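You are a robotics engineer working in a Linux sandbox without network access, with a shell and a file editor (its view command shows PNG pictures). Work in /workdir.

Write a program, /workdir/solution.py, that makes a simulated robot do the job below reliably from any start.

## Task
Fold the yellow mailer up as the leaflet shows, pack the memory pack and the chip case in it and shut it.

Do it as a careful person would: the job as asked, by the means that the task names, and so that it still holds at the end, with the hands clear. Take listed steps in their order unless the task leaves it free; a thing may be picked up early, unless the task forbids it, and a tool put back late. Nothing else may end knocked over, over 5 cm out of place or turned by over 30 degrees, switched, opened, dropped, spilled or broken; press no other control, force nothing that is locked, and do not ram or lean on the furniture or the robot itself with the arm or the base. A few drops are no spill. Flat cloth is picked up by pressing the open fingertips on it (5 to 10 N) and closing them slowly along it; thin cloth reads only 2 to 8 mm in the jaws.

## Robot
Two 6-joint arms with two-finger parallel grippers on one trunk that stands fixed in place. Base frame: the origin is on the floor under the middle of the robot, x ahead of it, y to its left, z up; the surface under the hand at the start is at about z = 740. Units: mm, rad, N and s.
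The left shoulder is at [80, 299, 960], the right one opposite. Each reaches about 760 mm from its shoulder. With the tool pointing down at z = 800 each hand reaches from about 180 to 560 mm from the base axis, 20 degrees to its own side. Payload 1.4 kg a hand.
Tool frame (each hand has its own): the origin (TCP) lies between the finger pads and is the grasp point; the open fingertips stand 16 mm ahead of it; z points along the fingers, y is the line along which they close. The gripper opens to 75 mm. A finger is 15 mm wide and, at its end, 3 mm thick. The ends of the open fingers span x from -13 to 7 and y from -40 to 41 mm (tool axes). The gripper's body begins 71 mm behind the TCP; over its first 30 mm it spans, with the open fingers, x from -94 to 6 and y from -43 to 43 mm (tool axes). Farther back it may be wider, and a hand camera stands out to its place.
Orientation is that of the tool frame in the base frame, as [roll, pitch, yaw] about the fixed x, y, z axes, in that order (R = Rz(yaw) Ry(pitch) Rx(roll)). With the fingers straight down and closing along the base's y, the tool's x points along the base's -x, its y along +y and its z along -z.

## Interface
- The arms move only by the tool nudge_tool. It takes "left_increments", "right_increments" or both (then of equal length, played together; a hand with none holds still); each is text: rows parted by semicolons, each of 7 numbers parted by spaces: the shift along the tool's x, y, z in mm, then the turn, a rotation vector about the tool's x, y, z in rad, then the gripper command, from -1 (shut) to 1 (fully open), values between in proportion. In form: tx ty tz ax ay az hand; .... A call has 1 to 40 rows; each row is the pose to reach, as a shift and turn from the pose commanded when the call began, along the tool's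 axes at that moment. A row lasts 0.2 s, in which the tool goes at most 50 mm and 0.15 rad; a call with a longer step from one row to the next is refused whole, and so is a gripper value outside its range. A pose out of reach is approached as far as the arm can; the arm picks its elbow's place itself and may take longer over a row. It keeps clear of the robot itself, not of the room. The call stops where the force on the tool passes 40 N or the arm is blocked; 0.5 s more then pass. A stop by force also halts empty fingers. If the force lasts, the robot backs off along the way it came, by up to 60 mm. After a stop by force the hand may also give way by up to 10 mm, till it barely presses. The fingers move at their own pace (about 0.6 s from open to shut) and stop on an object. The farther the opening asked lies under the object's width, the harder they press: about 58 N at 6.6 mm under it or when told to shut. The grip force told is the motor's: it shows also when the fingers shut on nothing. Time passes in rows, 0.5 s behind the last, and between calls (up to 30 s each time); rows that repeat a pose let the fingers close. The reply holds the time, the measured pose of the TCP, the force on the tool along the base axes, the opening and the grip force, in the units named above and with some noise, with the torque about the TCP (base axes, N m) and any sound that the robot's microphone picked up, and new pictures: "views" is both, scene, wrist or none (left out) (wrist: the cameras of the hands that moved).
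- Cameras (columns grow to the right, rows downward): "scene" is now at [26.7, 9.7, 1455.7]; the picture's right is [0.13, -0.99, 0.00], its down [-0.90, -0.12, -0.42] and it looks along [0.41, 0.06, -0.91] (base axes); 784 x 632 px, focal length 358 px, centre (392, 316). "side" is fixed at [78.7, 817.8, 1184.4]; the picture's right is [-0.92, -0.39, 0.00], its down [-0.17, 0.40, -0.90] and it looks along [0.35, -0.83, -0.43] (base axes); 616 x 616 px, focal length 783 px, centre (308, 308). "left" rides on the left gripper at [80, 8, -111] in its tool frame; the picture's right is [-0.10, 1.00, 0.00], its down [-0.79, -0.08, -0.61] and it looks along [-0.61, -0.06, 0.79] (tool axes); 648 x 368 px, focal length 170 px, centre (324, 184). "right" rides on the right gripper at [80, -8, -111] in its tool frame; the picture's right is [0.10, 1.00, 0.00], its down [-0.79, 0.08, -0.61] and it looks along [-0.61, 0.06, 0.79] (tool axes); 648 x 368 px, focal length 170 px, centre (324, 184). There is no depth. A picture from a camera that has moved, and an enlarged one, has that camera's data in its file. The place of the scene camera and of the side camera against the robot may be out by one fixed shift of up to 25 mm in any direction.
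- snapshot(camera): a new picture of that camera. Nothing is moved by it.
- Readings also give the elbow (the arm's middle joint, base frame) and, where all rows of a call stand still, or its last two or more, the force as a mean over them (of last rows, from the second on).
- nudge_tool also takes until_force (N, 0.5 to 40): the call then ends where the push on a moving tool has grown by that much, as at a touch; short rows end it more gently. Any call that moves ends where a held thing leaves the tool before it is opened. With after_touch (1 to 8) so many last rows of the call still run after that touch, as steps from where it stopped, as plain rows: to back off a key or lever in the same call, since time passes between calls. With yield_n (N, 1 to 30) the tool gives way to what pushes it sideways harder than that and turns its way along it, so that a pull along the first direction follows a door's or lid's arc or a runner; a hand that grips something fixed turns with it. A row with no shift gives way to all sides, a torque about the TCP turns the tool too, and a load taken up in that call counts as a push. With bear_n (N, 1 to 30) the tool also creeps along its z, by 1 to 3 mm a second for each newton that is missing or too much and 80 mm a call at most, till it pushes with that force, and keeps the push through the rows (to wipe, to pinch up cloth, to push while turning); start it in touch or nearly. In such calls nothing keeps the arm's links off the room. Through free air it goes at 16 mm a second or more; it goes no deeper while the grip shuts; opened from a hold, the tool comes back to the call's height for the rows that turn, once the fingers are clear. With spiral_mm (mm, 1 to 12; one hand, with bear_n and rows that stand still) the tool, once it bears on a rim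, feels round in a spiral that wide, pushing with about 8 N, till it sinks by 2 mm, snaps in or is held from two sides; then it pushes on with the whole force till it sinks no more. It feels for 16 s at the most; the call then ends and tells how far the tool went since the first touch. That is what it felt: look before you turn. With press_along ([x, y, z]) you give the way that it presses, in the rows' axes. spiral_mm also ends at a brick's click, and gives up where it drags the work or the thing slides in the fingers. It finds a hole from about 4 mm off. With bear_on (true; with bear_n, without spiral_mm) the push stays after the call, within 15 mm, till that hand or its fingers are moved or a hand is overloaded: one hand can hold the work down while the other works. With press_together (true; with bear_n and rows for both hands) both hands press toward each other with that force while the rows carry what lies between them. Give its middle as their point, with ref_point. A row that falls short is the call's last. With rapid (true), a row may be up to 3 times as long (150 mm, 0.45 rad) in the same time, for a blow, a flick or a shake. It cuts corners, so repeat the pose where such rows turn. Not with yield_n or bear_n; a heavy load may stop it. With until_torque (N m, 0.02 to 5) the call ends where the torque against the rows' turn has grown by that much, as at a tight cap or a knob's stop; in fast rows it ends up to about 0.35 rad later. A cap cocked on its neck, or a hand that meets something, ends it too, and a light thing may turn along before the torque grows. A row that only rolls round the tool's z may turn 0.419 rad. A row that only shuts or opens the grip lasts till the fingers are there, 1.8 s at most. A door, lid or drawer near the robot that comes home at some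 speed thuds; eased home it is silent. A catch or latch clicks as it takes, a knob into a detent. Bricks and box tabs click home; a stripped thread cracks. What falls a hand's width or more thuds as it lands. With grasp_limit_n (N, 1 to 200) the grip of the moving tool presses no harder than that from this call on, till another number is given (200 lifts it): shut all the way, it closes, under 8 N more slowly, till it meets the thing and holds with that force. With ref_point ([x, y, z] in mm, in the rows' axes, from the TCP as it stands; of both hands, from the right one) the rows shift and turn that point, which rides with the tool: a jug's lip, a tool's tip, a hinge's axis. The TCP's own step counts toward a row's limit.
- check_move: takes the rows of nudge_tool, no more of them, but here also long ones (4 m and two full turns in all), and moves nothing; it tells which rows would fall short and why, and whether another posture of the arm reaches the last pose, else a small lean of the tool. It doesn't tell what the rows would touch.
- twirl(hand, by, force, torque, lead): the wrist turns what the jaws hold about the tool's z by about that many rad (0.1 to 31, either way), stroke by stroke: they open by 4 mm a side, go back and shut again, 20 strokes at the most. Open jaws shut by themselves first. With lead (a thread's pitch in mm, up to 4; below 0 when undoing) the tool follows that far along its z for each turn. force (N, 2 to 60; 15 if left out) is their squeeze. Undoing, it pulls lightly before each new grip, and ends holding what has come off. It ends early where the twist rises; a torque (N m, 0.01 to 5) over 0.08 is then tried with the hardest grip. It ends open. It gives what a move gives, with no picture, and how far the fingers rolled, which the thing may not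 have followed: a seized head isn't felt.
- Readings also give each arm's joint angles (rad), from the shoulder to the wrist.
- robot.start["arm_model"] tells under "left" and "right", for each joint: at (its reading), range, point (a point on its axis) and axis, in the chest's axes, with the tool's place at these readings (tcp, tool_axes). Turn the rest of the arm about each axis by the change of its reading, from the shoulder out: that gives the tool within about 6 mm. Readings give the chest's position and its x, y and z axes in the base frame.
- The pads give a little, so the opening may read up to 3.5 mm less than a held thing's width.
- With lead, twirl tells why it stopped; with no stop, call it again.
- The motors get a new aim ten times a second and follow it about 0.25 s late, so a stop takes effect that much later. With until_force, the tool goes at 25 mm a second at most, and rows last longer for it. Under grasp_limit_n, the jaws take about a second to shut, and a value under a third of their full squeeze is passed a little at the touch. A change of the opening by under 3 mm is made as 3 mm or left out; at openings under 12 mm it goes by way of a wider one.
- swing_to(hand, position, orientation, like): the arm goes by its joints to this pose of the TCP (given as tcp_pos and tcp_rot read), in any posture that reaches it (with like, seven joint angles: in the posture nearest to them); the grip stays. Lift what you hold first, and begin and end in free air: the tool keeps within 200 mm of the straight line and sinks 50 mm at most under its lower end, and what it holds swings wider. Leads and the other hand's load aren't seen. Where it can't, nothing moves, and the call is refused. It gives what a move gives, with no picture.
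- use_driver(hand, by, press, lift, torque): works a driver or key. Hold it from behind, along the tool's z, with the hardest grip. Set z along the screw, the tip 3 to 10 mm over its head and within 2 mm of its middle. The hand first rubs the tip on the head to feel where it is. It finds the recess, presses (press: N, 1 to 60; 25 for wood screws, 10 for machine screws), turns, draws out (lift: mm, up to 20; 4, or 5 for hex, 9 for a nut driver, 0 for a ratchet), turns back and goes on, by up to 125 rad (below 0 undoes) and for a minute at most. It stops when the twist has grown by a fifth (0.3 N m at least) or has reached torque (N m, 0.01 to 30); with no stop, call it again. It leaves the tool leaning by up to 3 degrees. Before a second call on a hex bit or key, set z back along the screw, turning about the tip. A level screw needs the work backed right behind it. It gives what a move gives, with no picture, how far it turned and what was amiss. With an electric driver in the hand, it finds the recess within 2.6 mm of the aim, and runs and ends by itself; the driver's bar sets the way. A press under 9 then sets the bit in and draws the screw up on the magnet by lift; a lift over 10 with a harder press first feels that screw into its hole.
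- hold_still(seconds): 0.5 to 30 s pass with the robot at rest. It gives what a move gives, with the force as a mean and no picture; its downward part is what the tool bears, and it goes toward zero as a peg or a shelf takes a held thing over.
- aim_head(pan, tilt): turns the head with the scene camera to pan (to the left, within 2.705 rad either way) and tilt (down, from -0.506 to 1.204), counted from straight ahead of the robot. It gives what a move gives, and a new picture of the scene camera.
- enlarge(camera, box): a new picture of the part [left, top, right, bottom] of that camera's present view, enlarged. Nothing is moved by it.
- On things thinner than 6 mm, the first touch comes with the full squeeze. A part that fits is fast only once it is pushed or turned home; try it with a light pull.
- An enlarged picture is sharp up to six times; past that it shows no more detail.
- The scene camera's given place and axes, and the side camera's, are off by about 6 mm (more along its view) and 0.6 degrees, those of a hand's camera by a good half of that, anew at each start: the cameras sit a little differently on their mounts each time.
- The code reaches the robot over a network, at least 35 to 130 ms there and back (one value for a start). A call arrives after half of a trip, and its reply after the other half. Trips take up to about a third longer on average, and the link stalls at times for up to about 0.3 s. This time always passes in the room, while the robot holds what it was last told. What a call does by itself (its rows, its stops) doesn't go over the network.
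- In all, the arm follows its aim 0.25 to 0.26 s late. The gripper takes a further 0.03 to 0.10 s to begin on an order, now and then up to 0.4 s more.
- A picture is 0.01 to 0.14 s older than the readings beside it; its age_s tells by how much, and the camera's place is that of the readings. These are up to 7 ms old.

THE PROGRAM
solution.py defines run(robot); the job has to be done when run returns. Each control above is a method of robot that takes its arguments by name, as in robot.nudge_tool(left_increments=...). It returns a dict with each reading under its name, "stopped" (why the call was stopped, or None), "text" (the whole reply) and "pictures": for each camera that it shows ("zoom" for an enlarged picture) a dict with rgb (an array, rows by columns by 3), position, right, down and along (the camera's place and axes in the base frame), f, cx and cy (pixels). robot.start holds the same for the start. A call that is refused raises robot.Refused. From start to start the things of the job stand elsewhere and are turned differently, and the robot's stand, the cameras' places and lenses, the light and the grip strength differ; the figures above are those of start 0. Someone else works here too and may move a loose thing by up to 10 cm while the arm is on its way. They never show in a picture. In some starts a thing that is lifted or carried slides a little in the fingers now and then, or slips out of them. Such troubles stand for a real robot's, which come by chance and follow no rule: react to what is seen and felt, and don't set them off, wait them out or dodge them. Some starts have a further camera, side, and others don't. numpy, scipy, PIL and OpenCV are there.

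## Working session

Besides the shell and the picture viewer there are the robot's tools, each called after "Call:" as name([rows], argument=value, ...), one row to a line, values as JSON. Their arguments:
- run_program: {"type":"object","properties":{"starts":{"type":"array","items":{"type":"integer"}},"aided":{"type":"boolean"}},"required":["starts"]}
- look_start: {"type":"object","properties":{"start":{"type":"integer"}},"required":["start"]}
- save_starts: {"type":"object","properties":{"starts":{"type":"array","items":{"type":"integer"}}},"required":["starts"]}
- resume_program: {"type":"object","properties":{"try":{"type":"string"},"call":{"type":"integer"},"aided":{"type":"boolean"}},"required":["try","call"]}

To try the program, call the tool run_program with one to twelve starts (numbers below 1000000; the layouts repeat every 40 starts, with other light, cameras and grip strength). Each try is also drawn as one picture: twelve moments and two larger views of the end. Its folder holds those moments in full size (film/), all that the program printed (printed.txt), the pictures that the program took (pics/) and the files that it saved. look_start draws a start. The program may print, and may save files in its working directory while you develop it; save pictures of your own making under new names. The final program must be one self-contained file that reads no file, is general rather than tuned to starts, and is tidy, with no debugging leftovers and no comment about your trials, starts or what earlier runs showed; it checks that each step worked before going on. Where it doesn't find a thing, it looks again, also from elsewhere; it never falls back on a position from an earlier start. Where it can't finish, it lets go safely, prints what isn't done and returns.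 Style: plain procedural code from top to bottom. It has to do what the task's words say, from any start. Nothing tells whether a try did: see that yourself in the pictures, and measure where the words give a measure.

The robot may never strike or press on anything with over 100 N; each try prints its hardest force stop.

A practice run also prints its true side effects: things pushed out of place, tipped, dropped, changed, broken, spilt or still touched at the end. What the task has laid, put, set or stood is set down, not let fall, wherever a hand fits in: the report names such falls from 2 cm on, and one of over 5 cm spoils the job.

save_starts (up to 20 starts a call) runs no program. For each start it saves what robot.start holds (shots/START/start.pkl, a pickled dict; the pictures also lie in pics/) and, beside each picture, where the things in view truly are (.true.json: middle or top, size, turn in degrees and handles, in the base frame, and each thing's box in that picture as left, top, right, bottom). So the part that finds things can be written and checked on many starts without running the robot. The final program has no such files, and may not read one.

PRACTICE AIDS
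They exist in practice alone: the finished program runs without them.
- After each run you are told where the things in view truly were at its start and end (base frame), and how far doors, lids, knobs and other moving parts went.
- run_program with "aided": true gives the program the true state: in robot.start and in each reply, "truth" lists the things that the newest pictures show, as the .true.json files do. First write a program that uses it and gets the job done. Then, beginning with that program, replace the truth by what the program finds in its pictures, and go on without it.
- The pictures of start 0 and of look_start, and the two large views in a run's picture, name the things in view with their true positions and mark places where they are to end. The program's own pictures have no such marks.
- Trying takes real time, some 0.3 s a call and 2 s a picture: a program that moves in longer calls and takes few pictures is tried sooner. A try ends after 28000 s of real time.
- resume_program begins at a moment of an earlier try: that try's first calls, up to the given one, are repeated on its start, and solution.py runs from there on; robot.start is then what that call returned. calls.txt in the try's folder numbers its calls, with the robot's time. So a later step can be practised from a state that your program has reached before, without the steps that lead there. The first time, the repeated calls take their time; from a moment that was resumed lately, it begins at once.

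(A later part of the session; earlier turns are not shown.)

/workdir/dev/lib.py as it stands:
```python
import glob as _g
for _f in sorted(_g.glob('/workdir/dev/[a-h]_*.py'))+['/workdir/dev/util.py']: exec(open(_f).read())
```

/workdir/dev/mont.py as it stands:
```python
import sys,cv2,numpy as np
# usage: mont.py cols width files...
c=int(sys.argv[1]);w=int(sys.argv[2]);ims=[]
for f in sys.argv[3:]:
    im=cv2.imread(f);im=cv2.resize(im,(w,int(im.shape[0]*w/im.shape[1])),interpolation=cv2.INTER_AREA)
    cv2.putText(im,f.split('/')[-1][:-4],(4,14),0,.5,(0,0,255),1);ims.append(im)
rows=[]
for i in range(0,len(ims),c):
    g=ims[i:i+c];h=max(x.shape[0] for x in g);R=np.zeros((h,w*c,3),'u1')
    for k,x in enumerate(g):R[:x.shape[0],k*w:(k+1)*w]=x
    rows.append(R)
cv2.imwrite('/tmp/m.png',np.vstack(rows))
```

```bash
cd /workdir; cat dev/b_cal.py; cat dev/util.py
```

```text
# ---------------------------------------------------------------- pictures

OUTLINE = [  # free edges of the flat blank's right half, card on the left of each run
    [(10, -110.3), (87.5, -110.3)],
    [(87.5, -108.3), (109.5, -106.6), (134.4, -92.3), (134.4, -58.6), (130.3, -54.5)],
    [(134, -52.9), (149.8, -52.9)], [(149.8, -49), (212.9, -45.8), (212.9, -10.5)],
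    [(212.9, 10.5), (212.9, 45.8), (149.8, 49)], [(149.8, 52.9), (134, 52.9)],
    [(130.3, 54.5), (134.4, 58.6), (134.4, 92.3), (109.5, 106.6), (87.5, 108.3)],
    [(80, 112.8), (87.9, 114.1), (97.1, 118.1), (107.5, 126.2), (118, 138), (129, 154.5), (129, 185.4), (80, 202.9)],
    [(74.7, 210.4), (74.7, 240.6), (72.6, 250.2), (63.9, 259.3), (53.7, 262.2), (0, 262.2)],
    [(81.6, -10.8), (81.6, 10.8), (86.2, 10.8), (86.2, -10.8), (81.6, -10.8)]]


def reported_camera(picture):
    axes = np.c_[picture["right"], picture["down"], picture["along"]]
    return pose(picture["position"], Rotation.from_matrix(axes).as_matrix())


def project(picture, to_camera, points):
    p = carry(to_camera, points)
    return p[..., :2] / np.maximum(p[..., 2:], 1) * picture["f"] + [picture["cx"] - 0.5, picture["cy"] - 0.5]


def sample(image, pixels, outside=np.nan):
    return map_coordinates(image, [pixels[..., 1], pixels[..., 0]], order=1, cval=outside)


def yellowness(rgb):
    rgb = rgb.astype(np.float32)
    return np.minimum(rgb[..., 0], 1.2 * rgb[..., 1]) - rgb[..., 2]


def outline_points():
    points, tangents = [], []
    for run_ in OUTLINE:
        for a, b in zip(np.array(run_), np.array(run_[1:])):
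            count = max(1, int(np.linalg.norm(b - a) / 4))
            for side in (1, -1):
                for t in (np.arange(count) + 0.5) / count:
                    points.append([*((a + t * (b - a)) * [side, 1]), CARD / 2])
                    tangents.append([*(unit(b - a) * [1, side]), 0])
    return np.array(points), np.array(tangents)


def search_blank(picture, camera):
    """The flat blank's rough pose: its shape is tried at every place and turn on the table."""
    step, half = 5.0, 60
    xs, ys = np.arange(-150, 1000, step), np.arange(-650, 650, step)
    grid = np.stack(np.broadcast_arrays(xs[:, None], ys, TABLE_Z + CARD), -1)
    rgb = picture["rgb"]
    level = yellowness(rgb) / (rgb.max(2) + 20.0)
    score = np.clip((level - 0.3) * 8, -1, 1) * (rgb.max(2) > 70)
    table = sample(score, project(picture, inverse(camera), grid), 0).astype(np.float32)
    edge = np.vstack(OUTLINE[:-1])
    edge = np.vstack([edge, edge[::-1] * [-1, 1]])
    best = (-np.inf, None)
    for yaw in np.radians(np.arange(0, 360, 4)):
        shape = np.zeros((2 * half + 1, 2 * half + 1), np.uint8)
        corners = edge @ spin([0, 0, yaw])[:2, :2].T / step + half
        cv2.fillPoly(shape, [np.round(corners[:, ::-1]).astype(np.int32)], 1)
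        kernel = 2.0 * shape - cv2.dilate(shape, np.ones((9, 9), np.uint8))
        _, value, _, (j, i) = cv2.minMaxLoc(cv2.matchTemplate(table, kernel.astype(np.float32), cv2.TM_CCORR))
        best = max(best, (value, flat_pose(xs[i + half], ys[j + half], yaw)), key=lambda item: item[0])
    return best[1]


def fit_blank(picture, to_camera, reaches):
    """Refine the flat blank's pose in the camera's frame on its outline; None if it does not fit."""
    points, tangents = outline_points()
    yellow = cv2.GaussianBlur(yellowness(picture["rgb"]), (0, 0), 0.7)
    light = picture["rgb"].max(2).astype(np.float32)
    for reach in reaches:
        pixels = project(picture, to_camera, points)
        along = project(picture, to_camera, points + 0.1 * tangents) - pixels
        normals = along[:, ::-1] * [-1, 1] / (np.linalg.norm(along, axis=1)[:, None] + 1e-9)
        offsets = np.arange(-reach - 1, reach + 1.01, 0.5)
        profile = sample(yellow, pixels[:, None] + offsets[:, None] * normals[:, None])
        good = np.isfinite(profile).all(1)
        drop, offsets = np.nan_to_num(profile[:, :-4] - profile[:, 4:]), offsets[2:-2]
        best = np.argmax(drop * (1 - 0.5 * (offsets / reach) ** 2), 1)
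        peak = drop[np.arange(len(drop)), best]
        weight = np.clip(drop - 0.6 * peak[:, None], 0, None) * (np.abs(offsets - offsets[best, None]) < 2.1)
        found = pixels + normals * ((weight * offsets).sum(1) / (weight.sum(1) + 1e-9))[:, None]
        good &= (peak > 20) & (sample(light, found + 6 * normals, 0) > 60)
        if good.sum() < 80:
            return None

        def misfit(x):
            moved = project(picture, to_camera @ twist(x), points[good])
            return np.r_[((moved - found[good]) * normals[good]).sum(1), x[3:] * 3 * reach]

        fit = least_squares(misfit, np.zeros(6), loss="cauchy", f_scale=reach / 6, x_scale=[1] * 3 + [0.01] * 3)
        to_camera = to_camera @ twist(fit.x)
    return to_camera if np.mean(np.abs(fit.fun) < 0.5) > 0.7 else None


def zoom_on(camera_name, picture, to_camera, points, margin):
    """An enlarged picture of these points."""
    pixels = project(picture, to_camera, points)
    size = np.array(picture["rgb"].shape[1::-1])
    low, high = pixels.min(0) - margin, pixels.max(0) + margin
    half = size / 2 * np.clip(np.max((high - low) / size), 1 / 6, 1)
    middle = np.clip((low + high) / 2, half, size - half)
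    box = [int(x) for x in np.r_[middle - half, middle + half]]
    return world["robot"].enlarge(camera=camera_name, box=box)["pictures"]["zoom"]


def snapshot(camera_name):
    return world["robot"].snapshot(camera=camera_name)["pictures"][camera_name]


# ---------------------------------------------------------------- calibration

def fit_arm(arm):
    """Fit the arm's joint offsets, its base and its camera's mount to what it has seen and touched."""
    spread = np.r_[[0.06] * 6, [20] * 3, [0.01] * 3, [4] * 3, [0.007] * 3]

    def model(y):
        x = y * spread
        return dict(offsets=x[:6], base=twist(x[6:12]), mount=arm["bracket"] @ twist(x[12:]))

    def misfit(y):
        trial = {**arm, **model(y)}
        seen = [gap(T, tip_at(trial, q) @ trial["mount"]) * [1, 1, 1, 200, 200, 200] for q, T in arm["sightings"]]
        felt = [2 * (tip_at(trial, q)[2, 3] - height) for q, height in arm["touches"]]
        return np.concatenate(seen + [felt, 0.6 * y])

    fit = least_squares(misfit, np.zeros(18), loss="soft_l1", f_scale=1.5)
    arm.update(model(fit.x))
    return fit.fun[:6 * len(arm["sightings"])].reshape(-1, 6)


def sight_blank(hand):
    """Measure the hand's true pose against the flat blank and add it to the arm's calibration."""
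    arm = arms[hand]
    picture = snapshot(hand)
    camera = tip(hand) @ arm["mount"]
    to_camera = None
    if arm["sightings"]:
        to_camera = fit_blank(picture, inverse(camera) @ world["box"], (14, 10, 6, 4, 3, 2))
    if to_camera is None:
        to_camera = fit_blank(picture, inverse(camera) @ search_blank(picture, camera), (25, 18, 12, 8, 4, 3, 2))
    if to_camera is None:
        return False
    arm["sightings"].append((arm["q"], world["box"] @ inverse(to_camera)))
    arm["misfit"] = fit_arm(arm)
    return True
# dev-only helpers: exec'd after the library parts
import pickle,os,sys,time
np.set_printoptions(precision=1,suppress=True,linewidth=200)
def hold(p,z,x):
    z=unit(z);x=unit(np.asarray(x,float)-z*(z@np.asarray(x,float)));return pose(p,np.c_[x,np.cross(z,x),z])
def lean(deg,az):
    "finger direction when the hand leans deg toward azimuth az (box frame: 0 = +u, 90 = back)"
    a,b=np.radians([deg,az]);return -np.array([np.sin(a)*np.cos(b),np.sin(a)*np.sin(b),np.cos(a)])
def azi(az): return np.array([np.cos(np.radians(az)),np.sin(np.radians(az)),0])
class Spy:
    def __init__(s,r,n=0): s.r=r;s.n=n;s.start=r.start;s.Refused=r.Refused;s.last=None;s.truth={}
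    def __getattr__(s,k):
        f=getattr(s.r,k)
        def g(**kw):
            o=f(**kw);s.n+=1;s.last=o
            for t in o.get('truth',[]): s.truth[t['name'].replace('yellow mailer','').strip()]=t
            if k=='nudge_tool':
                s.move=o
                ex=[l for l in o['text'].split('\n') if not l.startswith(('clock','left_','right_','left joints','right joints','chest','head'))]
                if ex: print('   call',s.n,ex)
            return o
        return g
def save(name):
    R=world['robot'];w={k:v for k,v in world.items() if k!='robot'}
    pickle.dump((arms,w,R.n,{k:v for k,v in R.start.items()}),open(f'ck_{name}.pkl','wb'));print('checkpoint',name,'call',R.n)
def load(robot,path):
    a,w,n,st=pickle.load(open('/workdir/runs/'+path,'rb'));arms.update(a);world.update(w);world['robot']=Spy(robot,n);world['robot'].start=st
    for a in arms.values(): a['push']=np.r_[a.get('push',NO_PUSH),0,0,0][:6]
    return world['robot']
def report(*hs):
    for h in hs:
        a=arms[h];B=inverse(world['box']);m=world['robot'].move
        print('   ',h,'goal',(B@tip_at(a,a['goal']))[:3,3],'is',(B@tip(h))[:3,3],'F',B[:3,:3]@m[h+'_contact_force'],'f',B[:3,:3]@felt(h),'gap',a['gap'],'clr %d'%clearance(arms['left']['q'],arms['right']['q']))
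def truth(cam='side',zoom=True,show=None,size=170):
    R=world['robot'];R.truth={}
    if zoom:
        p=R.start['pictures'][cam] if cam=='side' else world['scene']
        c=world['box'][:3,3]+[20,0,50];zoom_on(cam,p,inverse(reported_camera(p)),c+size*np.array([[1,0,0],[-1,0,0],[0,1,0],[0,-1,0],[0,0,.6]]),0)
    else: R.snapshot(camera=cam)
    sh=lambda n:''.join(w[0] for w in n.split()) if n!='lid' else n
    t=R.truth.get('')
    print('  T%d'%R.n,(t['centre'],t['yaw'],t['tilt']) if t else '',' '.join('%s=%g'%(sh(n),t['now']) for n,t in sorted(R.truth.items()) if 'now' in t and abs(t['now'])>.4))
def mirror(T): return np.diag([-1.,1,1,1])@T@np.diag([1.,-1,1,1])
def hand_pts(hand,gapmm):
    "spheres in the fingertip frame"
    s=1 if hand=='left' else -1;S=[]
    for sg in(1,-1):
        for z,x0,th in[(-1.5,-4,3),(-8,-10,3.5),(-16,-19,4.5),(-26,-28,5.5),(-36,-37,8),(-46,-47,12),(-56,-58,15),(-66,-88,18),(-75,-88,19)]:
            for x in np.linspace(x0,5.5-th/2,max(2,int((5-x0)/8)+1)): S.append((x,sg*(gapmm/2+th/2),z,th/2))
    for x in np.linspace(-78,-4,5):
        for y in(-33,-11,11,33): S.append((x,y,-97,12))
    S+=[(-44,0,-125,30),(-44,0,-150,30),(-85,0,-125,14),(88,8*s,-137,18)]+[(x,5*s,-145,7) for x in(0,20,40,60)]
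    return np.array(S,float)
def spheres(hand,q,gapmm=None):
    a=arms[hand];T=np.eye(4);P=[];A=[]
    for ax,pt,an in zip(a['axes'],a['points'],q-a['at']):
        P.append(carry(T,pt));A.append(T[:3,:3]@ax);T=T@about(pt,ax,an)
    T=T@a['tcp']@TIP
    h=hand_pts(hand,(a['grip']+1)*37.5 if gapmm is None else gapmm);S=[(*p,r) for p,r in zip(carry(T,h[:,:3]),h[:,3])]
    W=P[4]-A[4]*((P[4]-P[3])@A[4]);o=unit(P[4]-W)
    S+=[(*(W+o*55),33),(*(W+o*68),28),(*W,32),(*(W+T[:3,2]*30),30),(*P[3],38),(*((P[3]+W)/2),33)]
    S+=[(*(P[3]+(P[2]-P[3])*t+[0,0,35*t]),36) for t in np.linspace(.15,1,7)]
    return np.array(S)
def clearance(ql,qr,gl=None,gr=None):
    a=spheres('left',ql,gl);b=spheres('right',qr,gr)
    return (np.linalg.norm(a[:,None,:3]-b[None,:,:3],axis=2)-a[:,None,3]-b[None,:,3]).min()
def base_clear(h,q):
    s=spheres(h,q);d=np.maximum(np.c_[s[:,0]-BASE[0],s[:,2]-BASE[1],BASE[2]-s[:,2]],0);return (np.linalg.norm(d,axis=1)-s[:,3]).min()
BASE=(153,837,795)
def closeup(p,size=25,cam='side'):
    R=world['robot'];R.truth={};pic=R.start['pictures'][cam] if cam=='side' else world['scene']
    if cam+' cam' not in world:
        C=reported_camera(pic);T=fit_blank(snapshot(cam),inverse(C)@world['box'],(25,18,12,8,4,3,2));world[cam+' cam']=C if T is None else world['box']@inverse(T)
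    z=zoom_on(cam,pic,inverse(world[cam+' cam']),carry(world['box'],np.array(p)+size*np.vstack([np.eye(3),-np.eye(3)])),0)
    sh=lambda n:''.join(w[0] for w in n.split()) if n!='lid' else n
    print('  Z%d'%R.n,' '.join('%s=%g'%(sh(n),t['now']) for n,t in sorted(R.truth.items()) if 'now' in t and abs(t['now'])>.2))
    return z
def fb(*f,at=(0,0,0)): R=world['box'][:3,:3];return np.r_[R@np.array(f,float),R@np.cross(at,f)]
def felt(h):
    a=arms[h];T,J=joint_chain(a,a['q']+a['offsets']);r=T[:3,:3]@TIP[:3,3];Jt=J[:3]+np.cross(J[3:].T,r).T
    e=(a['command']-a['q']-SAG-0.7*FRICTION*a['slack'])/FRICTION
    return np.linalg.lstsq(Jt.T/(STIFFNESS*FRICTION)[:,None],e,rcond=None)[0]
def truebox():
    sys.path.insert(0,'/workdir/dev');import vis0
    R=world['robot'];R.truth={};R.snapshot(camera='scene');R.snapshot(camera='side') if 'side' in R.start['pictures'] else 0
    B=vis0.truepose(list(R.truth.values()));print('  box',B[:3,3],'%.1f'%np.degrees(yaw_of(B)),'moved',(inverse(world['box'])@B)[:2,3],'%.1f'%np.degrees(yaw_of(inverse(world['box'])@B)));return B
def H(p,ln=0,az=0,cam=-90): return world['box']@hold(p,lean(ln,az),azi(cam))
def relax(*hs):
    for h in hs:
        a=arms[h];a['goal']=a['q'];a['slack']=np.zeros(6)
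def up(d=40,*hs,**kw):
    move(**{h:[pose([0,0,d])@tip_at(arms[h],arms[h]['goal'])] for h in hs},**kw)
def drag(goal,N=12,speed=50,ln=10,az=45,uu=125,g=SHUT,cam=-90):
    B=world['box']
    P=dict(left=np.array([-uu,0,1.4]),right=np.array([uu,0,1.4]))
    T={h:H(P[h],ln,-180+az if h=='left' else -az,-180-cam if h=='left' else cam) for h in HANDS}
    move(grips=dict(left=g,right=g),**{h:[pose([0,0,40])@T[h],pose([0,0,10])@T[h]] for h in HANDS})
    move(30,**{h:[T[h],(T[h],fb(0,0,-N))] for h in HANDS})
    way={h:[] for h in HANDS}
    for t in (.1,1):
        for h in HANDS:
            p=carry(blend(B,goal,t),P[h]);d=unit(p-carry(blend(B,goal,t-.01),P[h]))
            way[h].append((pose(p,T[h][:3,:3]),np.r_[.6*N*d+[0,0,-N],0,0,0]))
    move(speed,**way)
    relax(*HANDS);up(40,*HANDS)
    world['box']=truebox()
def pin(h,T,N=18,z=40):
    move(**{h:[pose([0,0,z])@T,pose([0,0,8])@T]});move(30,**{h:[T,(T,fb(0,0,-N))]})
def ang(name):
    R=world['robot'];return R.truth[name]['now'] if name in R.truth else None
def VZ(a): a=np.radians(a);return np.array([0,-np.cos(a),np.sin(a)])
def Z(p=(0,0,50),s=150): return closeup(list(p),s)
def G(mm): return mm/37.5-1
def finger(p,ln,az,cam,g,low=True):
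    "pose that puts the lower (or upper) finger's pad end at p"
    T=H(p,ln,az,cam);s=np.sign(T[2,1])*(1 if low else -1);return T@pose([0,s*g/2,0])
def insist(*hs,n=3,within=1.5):
    for _ in range(n):
        off=[h for h in hs if np.linalg.norm(gap(tip_at(arms[h],arms[h]['goal']),tip(h))[:3])>within]
        if not off: return
        for h in off: a=arms[h];a['trim']=a['trim']+(a['goal']-a['q'])
        play({h:[(arms[h]['goal'],arms[h]['push'])] for h in off})
def untrim(*hs):
    for h in hs: arms[h]['trim']=np.zeros(6)
def truebox():
    "floor pose from the truth of the parts in view (any folding)"
    R=world['robot'];R.truth={};R.snapshot(camera='scene')
    if 'side' in R.start['pictures']: R.snapshot(camera='side')
    P={'front wall':(0,-51.5),'back wall':(0,51.5),'left outer wall':(-90.8,0),'right outer wall':(90.8,0)}
    a=[(*P[n],) for n in P if n in R.truth]+[(0,0)];b=[R.truth[n]['pivot'][:2] for n in P if n in R.truth]+[R.truth['']['centre'][:2]]
    y=np.radians(R.truth['']['yaw'])
    f=least_squares(lambda x:np.r_[(carry(flat_pose(*x),np.c_[a,np.zeros(len(a))])[:,:2]-b).ravel(),(x[2]-y)*60],[*b[-1],y])
    B=flat_pose(*f.x);print('  box',B[:3,3],'%.1f'%np.degrees(yaw_of(B)),'tilt',R.truth['']['tilt'],'moved',(inverse(world['box'])@B)[:2,3],'%.1f'%np.degrees(yaw_of(inverse(world['box'])@B)),'res %.1f'%np.abs(f.fun).max());return B
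```

```bash
cd /workdir; cat dev/x1.py; echo ------; cat dev/x2.py; echo ------; cat dev/x3.py; echo -----; cat dev/off.py; ls runs/040_start3 runs/040_start3/pics | head -60
```

```text
def run(robot):
    robot=Spy(robot);set_up_arms(robot)
    D=np.diag([-1.,1,-1])
    swing(left=pose([300,420,930],D),right=pose([300,-420,930],D))
    r=robot.aim_head(pan=0,tilt=1.1);p=r['pictures']['scene'];world['scene']=p;C=reported_camera(p)
    M=search_blank(p,C)
    z=zoom_on('scene',p,inverse(C)@M,outline_points()[0],15)
    T=fit_blank(z,inverse(C)@M,(25,18,12,8,4,3,2));M=C@T
    sys.path.insert(0,'/workdir/dev');import vis0
    world['box']=B=vis0.truepose(list(robot.truth.values()));print(B[:3,3],np.degrees(yaw_of(B)))
    world['scene camera']=B@inverse(T)
    P=[([120,-20,130],0,0,-90),([130,20,90],25,0,-30),([120,-40,70],35,-70,-90),([100,60,110],20,-45,0),([150,-60,70],40,0,-90),([110,120,100],30,-60,-120),([150,0,60],40,-70,0),([100,0,120],15,0,-140),([100,0,70],45,-30,-30)]
    for i,(p,ln,az,cam) in enumerate(P):
        T=hold(p,lean(ln,az),azi(cam))
        swing(right=B@T,left=B@mirror(T),grips=dict(left=SHUT,right=SHUT))
        robot.hold_still(seconds=.5);take_readings(robot.last)
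        for h in HANDS:
            pre=tip(h);ok=sight_blank(h)
            if ok: d=gap(arms[h]['sightings'][-1][1]@inverse(arms[h]['mount']),pre);print(i,h,'predict err',d[:3],np.degrees(d[3:]))
            else: print(i,h,'FAILED')
    for h in HANDS: print(np.sqrt((arms[h]['misfit']**2).mean(0)),np.degrees(arms[h]['offsets']),arms[h]['mount'][:3,3])
    for p,ln,az,cam in (([120,0],0,0,-90),([100,-20],30,-70,-90),([110,20],30,0,-30)):
        H=lambda z:hold([*p,z],lean(ln,az),azi(cam))
        swing(right=B@H(50),left=B@mirror(H(50)))
        move(right=[B@H(8)],left=[B@mirror(H(8))]);move(30,right=[B@H(-6)],left=[B@mirror(H(-6))]);report(*HANDS)
        for h in HANDS:
            T=tip(h);low=abs(T[2,0])*4+abs(T[2,1])*2.5;print(low);arms[h]['touches'].append((arms[h]['q'],TABLE_Z+CARD+low))
        move(right=[B@H(50)],left=[B@mirror(H(50))])
    for h in HANDS: fit_arm(arms[h]);print(arms[h]['mount'][:3,3],[tip_at(arms[h],q)[2,3]-z for q,z in arms[h]['touches']])
    T=hold([120,-20,100],lean(15,0),azi(-90))
    swing(right=B@T,left=B@mirror(T))
    save('cal')
    L=lambda p:B@hold(p,lean(30,180),azi(-90))
    move(left=[L([0,10,40]),L([0,10,5])]);move(30,left=[L([0,10,-20])]);report('left')
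    save('pin')
    R=lambda v,z,ln=10:B@hold([35,v,z],lean(ln,-20),azi(0))
    move(right=[R(-120,60),R(-120,8)]);report('right')
    move(30,right=[R(-120,-5)]);report('right')
    def arc(a,r=45,off=5): a=np.radians(a);return R(-51.5-r*np.cos(a)-off*np.sin(a),r*np.sin(a)-off*np.cos(a))
    move(60,right=[R(-95,-5),R(-95,5),arc(30,42,0)]);report('right');truth()
    move(60,right=[arc(45,40,0),arc(60)]);report('right');truth()
------
def run(robot):
    robot=load(robot,'041_start3/ck_c.pkl');B=world['box']
    F=lambda w,s=45,f=0:(H(np.array([55,-51.5,0])+s*VZ(w)+4.5*VZ(w+90),20,-10,0),fb(*(f*VZ(w-90))))
    move(right=[pose([0,0,45])@F(115)[0]]);move(right=[F(115)])
    for w in(80,65,50,38):
        move(60,right=[F(x,f=1.5) for x in np.linspace(95,w,4)]);insist('right');report('right');robot.hold_still(seconds=4);Z();untrim('right')
        move(40,right=[F(x) for x in np.linspace(w,115,5)]);Z()
    robot.hold_still(seconds=20);Z()
------
def run(robot):
    robot=Spy(robot);set_up_arms(robot)
    D=np.diag([-1.,1,-1])
    swing(left=pose([300,420,930],D),right=pose([300,-420,930],D))
    r=robot.aim_head(pan=0,tilt=1.1);p=r['pictures']['scene'];world['scene']=p;C=reported_camera(p)
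    M=search_blank(p,C)
    z=zoom_on('scene',p,inverse(C)@M,outline_points()[0],15)
    T=fit_blank(z,inverse(C)@M,(25,18,12,8,4,3,2));M=C@T
    sys.path.insert(0,'/workdir/dev');import vis0
    world['box']=B=vis0.truepose(list(robot.truth.values()));print(B[:3,3],np.degrees(yaw_of(B)))
    world['scene camera']=B@inverse(T)
    P=[([120,-20,130],0,0,-90),([130,20,90],25,0,-30),([120,-40,70],35,-70,-90),([100,60,110],20,-45,0),([150,-60,70],40,0,-90),([110,120,100],30,-60,-120),([150,0,60],40,-70,0),([100,0,120],15,0,-140),([100,0,70],45,-30,-30)]
    for i,(p,ln,az,cam) in enumerate(P):
        T=hold(p,lean(ln,az),azi(cam))
        swing(right=B@T,left=B@mirror(T))
        if i==0: print([calibrate_mount(h) for h in HANDS],[arms[h]['mount'][:3,3] for h in HANDS])
        if i>5: report(*HANDS);settle(*HANDS);report(*HANDS)
        else: robot.hold_still(seconds=.5);take_readings(robot.last)
        for h in HANDS:
            pre=tip(h);ok=sight_blank(h)
            if ok: d=gap(arms[h]['sightings'][-1][1],pre);print(i,h,'predict err',d[:3],np.degrees(d[3:]),clearance(arms['left']['q'],arms['right']['q']))
            else: print(i,h,'FAILED')
    for h in HANDS: print(np.sqrt((arms[h]['misfit']**2).mean(0)),np.degrees(arms[h]['offsets']))
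    T=hold([120,-20,100],lean(15,0),azi(-90))
    swing(right=B@T,left=B@mirror(T),grips=dict(left=SHUT,right=SHUT))
    save('cal')
    L=lambda p:B@hold(p,lean(20,180),azi(-90))
    move(left=[L([-65,0,40]),L([-65,0,5])]);move(30,left=[L([-65,0,-10])]);report('left')
    R=lambda v,z,ln=0:B@hold([45,v,z],lean(ln,-90),azi(0))
    move(right=[R(-122,60),R(-122,8)]);report('right')
    move(30,right=[R(-122,-3)]);report('right')
    move(20,right=[R(-110,-2)]);report('right');truth()
    move(20,right=[R(-109,4)]);report('right');truth()
    move(20,right=[R(-106,10)]);report('right');truth()
    def arc(a,r=45,off=5): a=np.radians(a);return R(-51.5-r*np.cos(a)-off*np.sin(a),r*np.sin(a)-off*np.cos(a))
    move(40,right=[arc(a) for a in(25,35,45)]);report('right');truth()
    move(40,right=[arc(a) for a in(35,20,10)]);report('right');truth()
    move(40,right=[arc(a) for a in(25,45,60,75,90)]);report('right');truth()
    move(40,right=[arc(a) for a in(75,60,45,30)]);report('right');truth()
    robot.hold_still(seconds=10);truth()
    move(40,right=[arc(a) for a in(45,60,75,90,105,120)]);report('right');truth()
    move(40,right=[arc(a) for a in(105,90,75,60,45)]);report('right');truth()
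    robot.hold_still(seconds=20);truth()
    save('a')
-----
exec(open('/workdir/dev/lib.py').read())
class _R: pass
load(_R.__new__(_R) if 0 else type('r',(),dict(start={},Refused=Exception))(),'028_start3/ck_a.pkl')
world['box']=flat_pose(375,0,-np.pi/2)
Q0=np.array([0.3,0.6,1.5,0.8,1.57,0.0])
def chk(left=None,right=None,gl=0,gr=0):
    q={h:joints_for(arms[h],T,Q0) for h,T in(('left',left),('right',right)) if T is not None}
    s=' '.join('%s:%s'%(h[0],'NO' if x is None else 'base%d j3=%.1f j6=%d'%(base_clear(h,x),x[2],np.degrees(x[5]))) for h,x in q.items())
    if len(q)==2 and all(x is not None for x in q.values()): s+=' clr %d'%clearance(q['left'],q['right'],gl,gr)
    return s
def cmdq(h,step):
    T,push=step if isinstance(step,tuple) else (step,NO_PUSH);a=arms[h]
    q=joints_for(a,T,Q0)
    if q is None: return None
    F,J=joint_chain(a,q+a['offsets']);return q+J.T@np.r_[push[:3],push[3:]+np.cross(F[:3,:3]@TIP[:3,3],push[:3])]/STIFFNESS
def chkc(left,right,gl=0,gr=0):
    a,b=cmdq('left',left),cmdq('right',right)
    if a is None or b is None: return -99
    return int(clearance(a,b,gl,gr))
runs/040_start3:
calls.txt
ck_a.pkl
ck_a0.pkl
ck_b.pkl
ck_c.pkl
film
film.png
pics
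printed.txt
solution.py

runs/040_start3/pics:
107_side.json
107_side.png
108_zoom.json
108_zoom.png
111_zoom.json
111_zoom.png
113_zoom.json
113_zoom.png
115_zoom.json
115_zoom.png
117_zoom.json
117_zoom.png
120_zoom.json
120_zoom.png
122_zoom.json
122_zoom.png
125_zoom.json
125_zoom.png
130_zoom.json
130_zoom.png
133_zoom.json
133_zoom.png
138_zoom.json
138_zoom.png
140_zoom.json
140_zoom.png
142_zoom.json
142_zoom.png
145_zoom.json
145_zoom.png
147_zoom.json
147_zoom.png
151_zoom.json
151_zoom.png
```

View /workdir/start0/pics/000_scene.png

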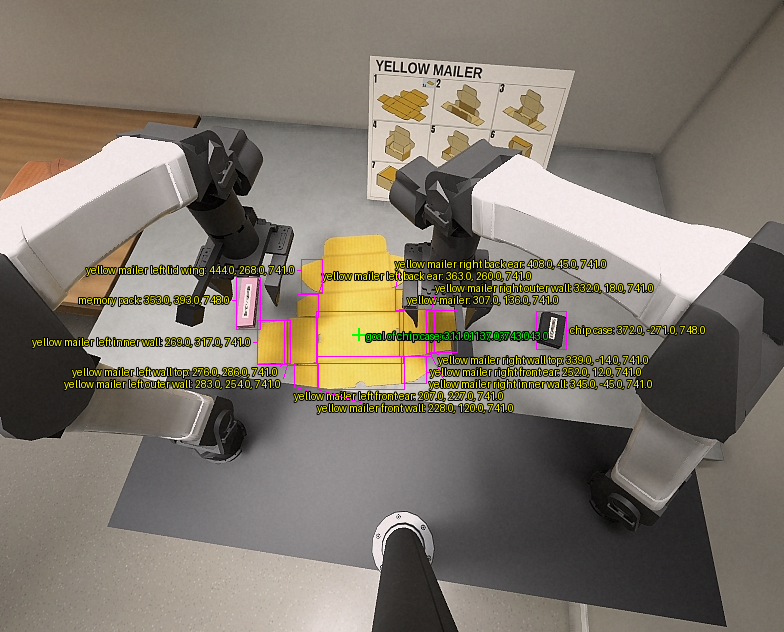

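View /workdir/start0/pics/000_side.png

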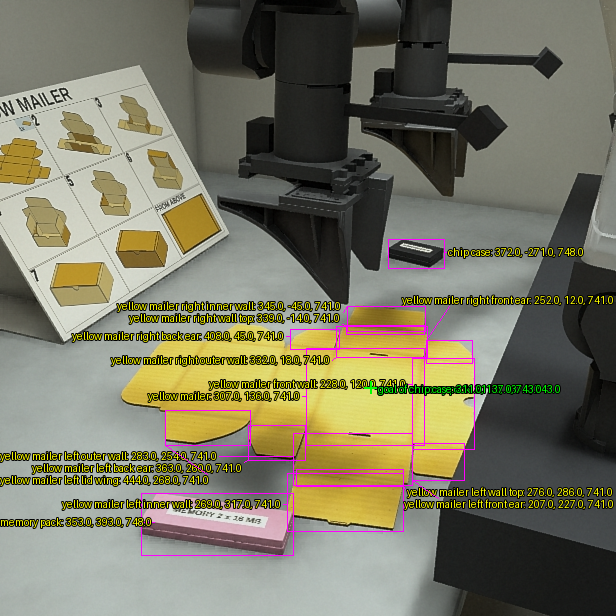

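```bash
cd /workdir; sed -n '/^def run/,$p' runs/040_start3/solution.py; cat runs/040_start3/printed.txt | cut -c1-220 | head -90; echo ------; sed -n '/^def run/,$p' runs/041_start3/solution.py; ls pics; grep -l -i leaflet runs/*/solution.py | head
```

```text
def run(robot):
    robot=load(robot,'032_start3/ck_flat.pkl');B=world['box']
    L=finger([-10,92,3.4],48,175,-108,16)
    move(left=[pose([0,0,40])@L],right=[H([60,-90,60],8,-45,0)],grips=dict(right=OPEN,left=G(16)));pin('left',L,15)
    to=unit([-32,200,0]);u=np.array([24,0,0]);back=np.array([0,51.5,0])
    pad=lambda p,ln:H(p,ln,-90,0)@pose([0,-37.5,0])
    at=np.array([0,-37.5,-3])
    def A(a,N,Ft,ln=6): return pad(u+back+161.8*VZ(a)+[0,0,-1.4],ln),fb(*(N*(-VZ(a+4*min(a/15,1))+[-.15,0,0])+Ft*VZ(a+90)),at=at)
    move(right=[pad([24,-115,30],6),pad([24,-115,6],6)]);T=pad([24,-115,-1.4],6);move(30,right=[T,(T,fb(0,0,-3,at=at))])
    move(30,right=[A(0,8,-3)],left=[(L,fb(0,-3,-15))])
    move(50,right=[A(0,8,0),A(5,8,.8),A(10,8,1.6),A(15,8,2.2),A(25,8,2.2),A(35,7,2),A(45,6,1.8)]);report('right');Z()
    robot.hold_still(seconds=3);Z()
    move(60,right=[A(35,5,1),A(25,2,0),A(22,0,0),pose(B[:3,:3]@[0,-15,0])@A(22,0,0)[0]],left=[(L,fb(0,0,-15))]);report('right');Z()
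    save('a0')
    P=lambda a,w,s=40:H(u+back+103*VZ(a)+s*VZ(w),90-w,-90,0)
    move(right=[P(25,42,75)]);Z();move(right=[P(25,42)]);Z()
    grip(right=SHUT);report('right');Z()
    if arms['right']['gap']<.5: return
    move(60,right=[P(22,54),P(16,66),P(8,78),(P(0,90),fb(0,0,-4))]);report('right');Z()
    save('a')
    Lf=H([-55,25,1.4],28,180,-108)
    move(left=[L]);move(left=[pose([0,0,50])@L]);Z();grip(left=SHUT);pin('left',Lf,15,50);Z()
    grip(right=OPEN);up(40,'right');Z()
    save('b')
    F=lambda w,s=48:H(np.array([55,-51.5,0])+s*VZ(w)+4.5*VZ(w-90),20,-10,0)
    move(right=[pose([0,0,40])@F(35)],grips=dict(right=SHUT));move(right=[F(35)])
    for w in(90,120,135,150):
        move(60,right=[F(x) for x in np.linspace(w-55 if w==90 else w-15,w,4)]);report('right');Z()
    robot.hold_still(seconds=5);Z()
    move(60,right=[F(x) for x in(130,110,90,70,60)]);up(50,'right');Z()
    save('c')
    right goal [ 24.  -25.6 116.9] is [ 24.5 -27.8 114.5] F [  8.2 -13.6   1. ] f [-0.8  5.6 -2.1] gap 75.0 clr 62
  Z82 bw=40 fw=7.2 low=0.6 lid=0.5 row=0.3
  Z84 bw=40.2 fw=7.2 low=0.6 lid=0.5 row=0.3
    right goal [ 24.  -76.2  63.1] is [ 23.3 -76.7  63.1] F [-6.2  5.4 -1. ] f [-0.   0.2 -0.1] gap 75.0 clr 79
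  Z86 bw=17.1 fw=1.2 low=0.6 lid=0.5 row=0.4
checkpoint a0 call 86
  Z88 bw=17.1 fw=1.2 low=0.7 lwt=1 lid=0.5
  Z90 bw=17.1 fw=1.2 low=0.7 lid=0.5 row=0.5
    right goal [ 24.  -71.6  70.3] is [ 26.3 -70.3  68.7] F [ 5.5 -2.7  3.2] f [-0.6  0.  -0.2] gap 2.5 clr 128
  Z92 bw=24.4 fw=16.1 llw=0.3 low=1.2 lid=0.5 row=0.9
    right goal [ 24.  -51.5  40. ] is [ 26.5 -53.7  37.2] F [ 5.  -6.6  3.9] f [-0.  -0.3 -4. ] gap 2.5 clr 72
  Z94 fw=88.7 llw=0.3 low=0.9 lid=0.5 row=0.9 rwt=1
checkpoint a call 94
  Z97 bw=-11.1 fw=104.1 llw=0.3 low=0.9 lid=0.5 row=1.1 rwt=1
  Z101 fw=89.6 lwt=1 row=0.9 rwt=0.9
  Z104 fw=57.2 lwt=1 row=0.9 rwt=0.9
checkpoint b call 104
    right goal [ 55. -56.  48.] is [ 54.8 -65.3  45.3] F [ 2.9 -7.6  0.9] f [0.8 0.8 1.7] gap 0.0 clr 96
  Z108 fw=78.3 lwt=1 row=0.9 rwt=0.9
    right goal [ 55.  -31.4  43.8] is [ 54.9 -44.8  42.3] F [ 3.  -9.2  1.7] f [ 0.3  1.8 -0.6] gap 0.0 clr 81
  Z110 fw=98.9 lwt=1 row=0.9 rwt=0.9
    right goal [ 55.  -20.7  37.1] is [ 55.3 -43.4  34.3] F [  2.4 -10.1   2.9] f [ 0.2  3.2 -1.4] gap 0.0 clr 76
  Z112 fw=102.3 lwt=1 rbe=1 row=0.9 rwt=0.9
    right goal [ 55.  -12.2  27.9] is [ 55.7 -42.8  24.6] F [  2.2 -10.7   4.6] f [ 0.6  4.1 -0.9] gap 0.0 clr 74
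  Z114 fw=107.2 lwt=1 rbe=1 row=0.9 rwt=0.9
  Z116 fw=107.2 lwt=0.9 rbe=1 row=0.9 rwt=0.9
  Z119 fw=60.2 lwt=0.9 row=0.8 rwt=0.8
checkpoint c call 119
------
def run(robot):
    robot=load(robot,'040_start3/ck_b.pkl');B=world['box']=truebox()
    F=lambda w,s=50,f=0:(H(np.array([55,-51.5,0])+s*VZ(w)+4.5*VZ(w-90),20,-10,0),fb(*(f*VZ(w+90))))
    move(right=[pose([0,0,40])@F(35)[0]],grips=dict(right=SHUT));move(right=[F(35)])
    move(60,right=[F(55),F(75,f=.7),F(90,f=1.5),F(105,f=2)]);insist('right');report('right');Z()
    for w in(115,125,135,145,155):
        move(60,right=[F(w,f=2)]);report('right');insist('right');report('right');Z([0,-40,25],100)
    robot.hold_still(seconds=5);Z();untrim('right')
    move(60,right=[F(x) for x in(130,110,90,70,60)]);up(50,'right');Z()
    save('c')
```

```bash
cd /workdir; ls runs/003_start3/pics runs/004_start3/pics | head -50; cat shots/3/pics/*scene*.true.json | head -c 3500
```

```text
runs/003_start3/pics:
000_left.json
000_left.png
000_right.json
000_right.png
000_scene.json
000_scene.png
000_side.json
000_side.png
001_zoom.json
001_zoom.png
002_zoom.json
002_zoom.png
003_zoom.json
003_zoom.png
004_zoom.json
004_zoom.png
005_zoom.json
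005_zoom.png
006_zoom.json
006_zoom.png
007_zoom.json
007_zoom.png
008_zoom.json
008_zoom.png
009_zoom.json
009_zoom.png
010_zoom.json
010_zoom.png
011_zoom.json
011_zoom.png
012_zoom.json
012_zoom.png
013_side.json
013_side.png

runs/004_start3/pics:
000_left.json
000_left.png
000_right.json
000_right.png
000_scene.json
000_scene.png
000_side.json
000_side.png
001_left.json
001_left.png
001_right.json
001_right.png
001_scene.json
{"time_s": 0.0, "things": [{"name": "yellow mailer", "centre": [456.0, -36.0, 741.0], "size": [181.0, 103.0, 3.0], "yaw": -83.0, "tilt": 0, "foot_top_z": [740.0, 743.0], "box": [332, 377, 425, 441]}, {"name": "memory pack", "centre": [476.0, 263.0, 748.0], "size": [120.0, 36.0, 16.0], "yaw": 97.0, "tilt": 0, "foot_top_z": [740.0, 756.0], "box": [205, 403, 267, 435]}, {"name": "yellow mailer inside", "top": [460.0, -35.0, 743.0], "size": [137.0, 76.0], "yaw": -83.0}, {"name": "chip case", "centre": [499.0, -374.0, 748.0], "size": [72.0, 48.0, 17.0], "yaw": 36.0, "tilt": 0, "foot_top_z": [740.0, 757.0], "box": [499, 351, 538, 385]}, {"name": "yellow mailer left inner wall", "centre": [434.0, 148.0, 741.0], "handles": [[431.0, 169.0, 741.0]], "moves": "turns", "axis": [0.99, 0.12, 0.0], "pivot": [437.0, 120.0, 741.0], "now": -0.0, "shut_open": [90.0, 0.0], "box": [276, 406, 309, 456]}, {"name": "yellow mailer right inner wall", "centre": [479.0, -220.0, 741.0], "handles": [[482.0, -241.0, 741.0]], "moves": "turns", "axis": [-0.99, -0.12, 0.0], "pivot": [476.0, -191.0, 741.0], "now": -0.0, "shut_open": [90.0, 0.0], "box": [437, 366, 477, 408]}]}
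```

```bash
cd /workdir; python3 dev/mont.py 4 420 runs/003_start3/pics/00[1-9]_zoom.png runs/003_start3/pics/01[0-2]_zoom.png; ls runs/003_start3/pics/*.png | wc -l
```

```text
17
```

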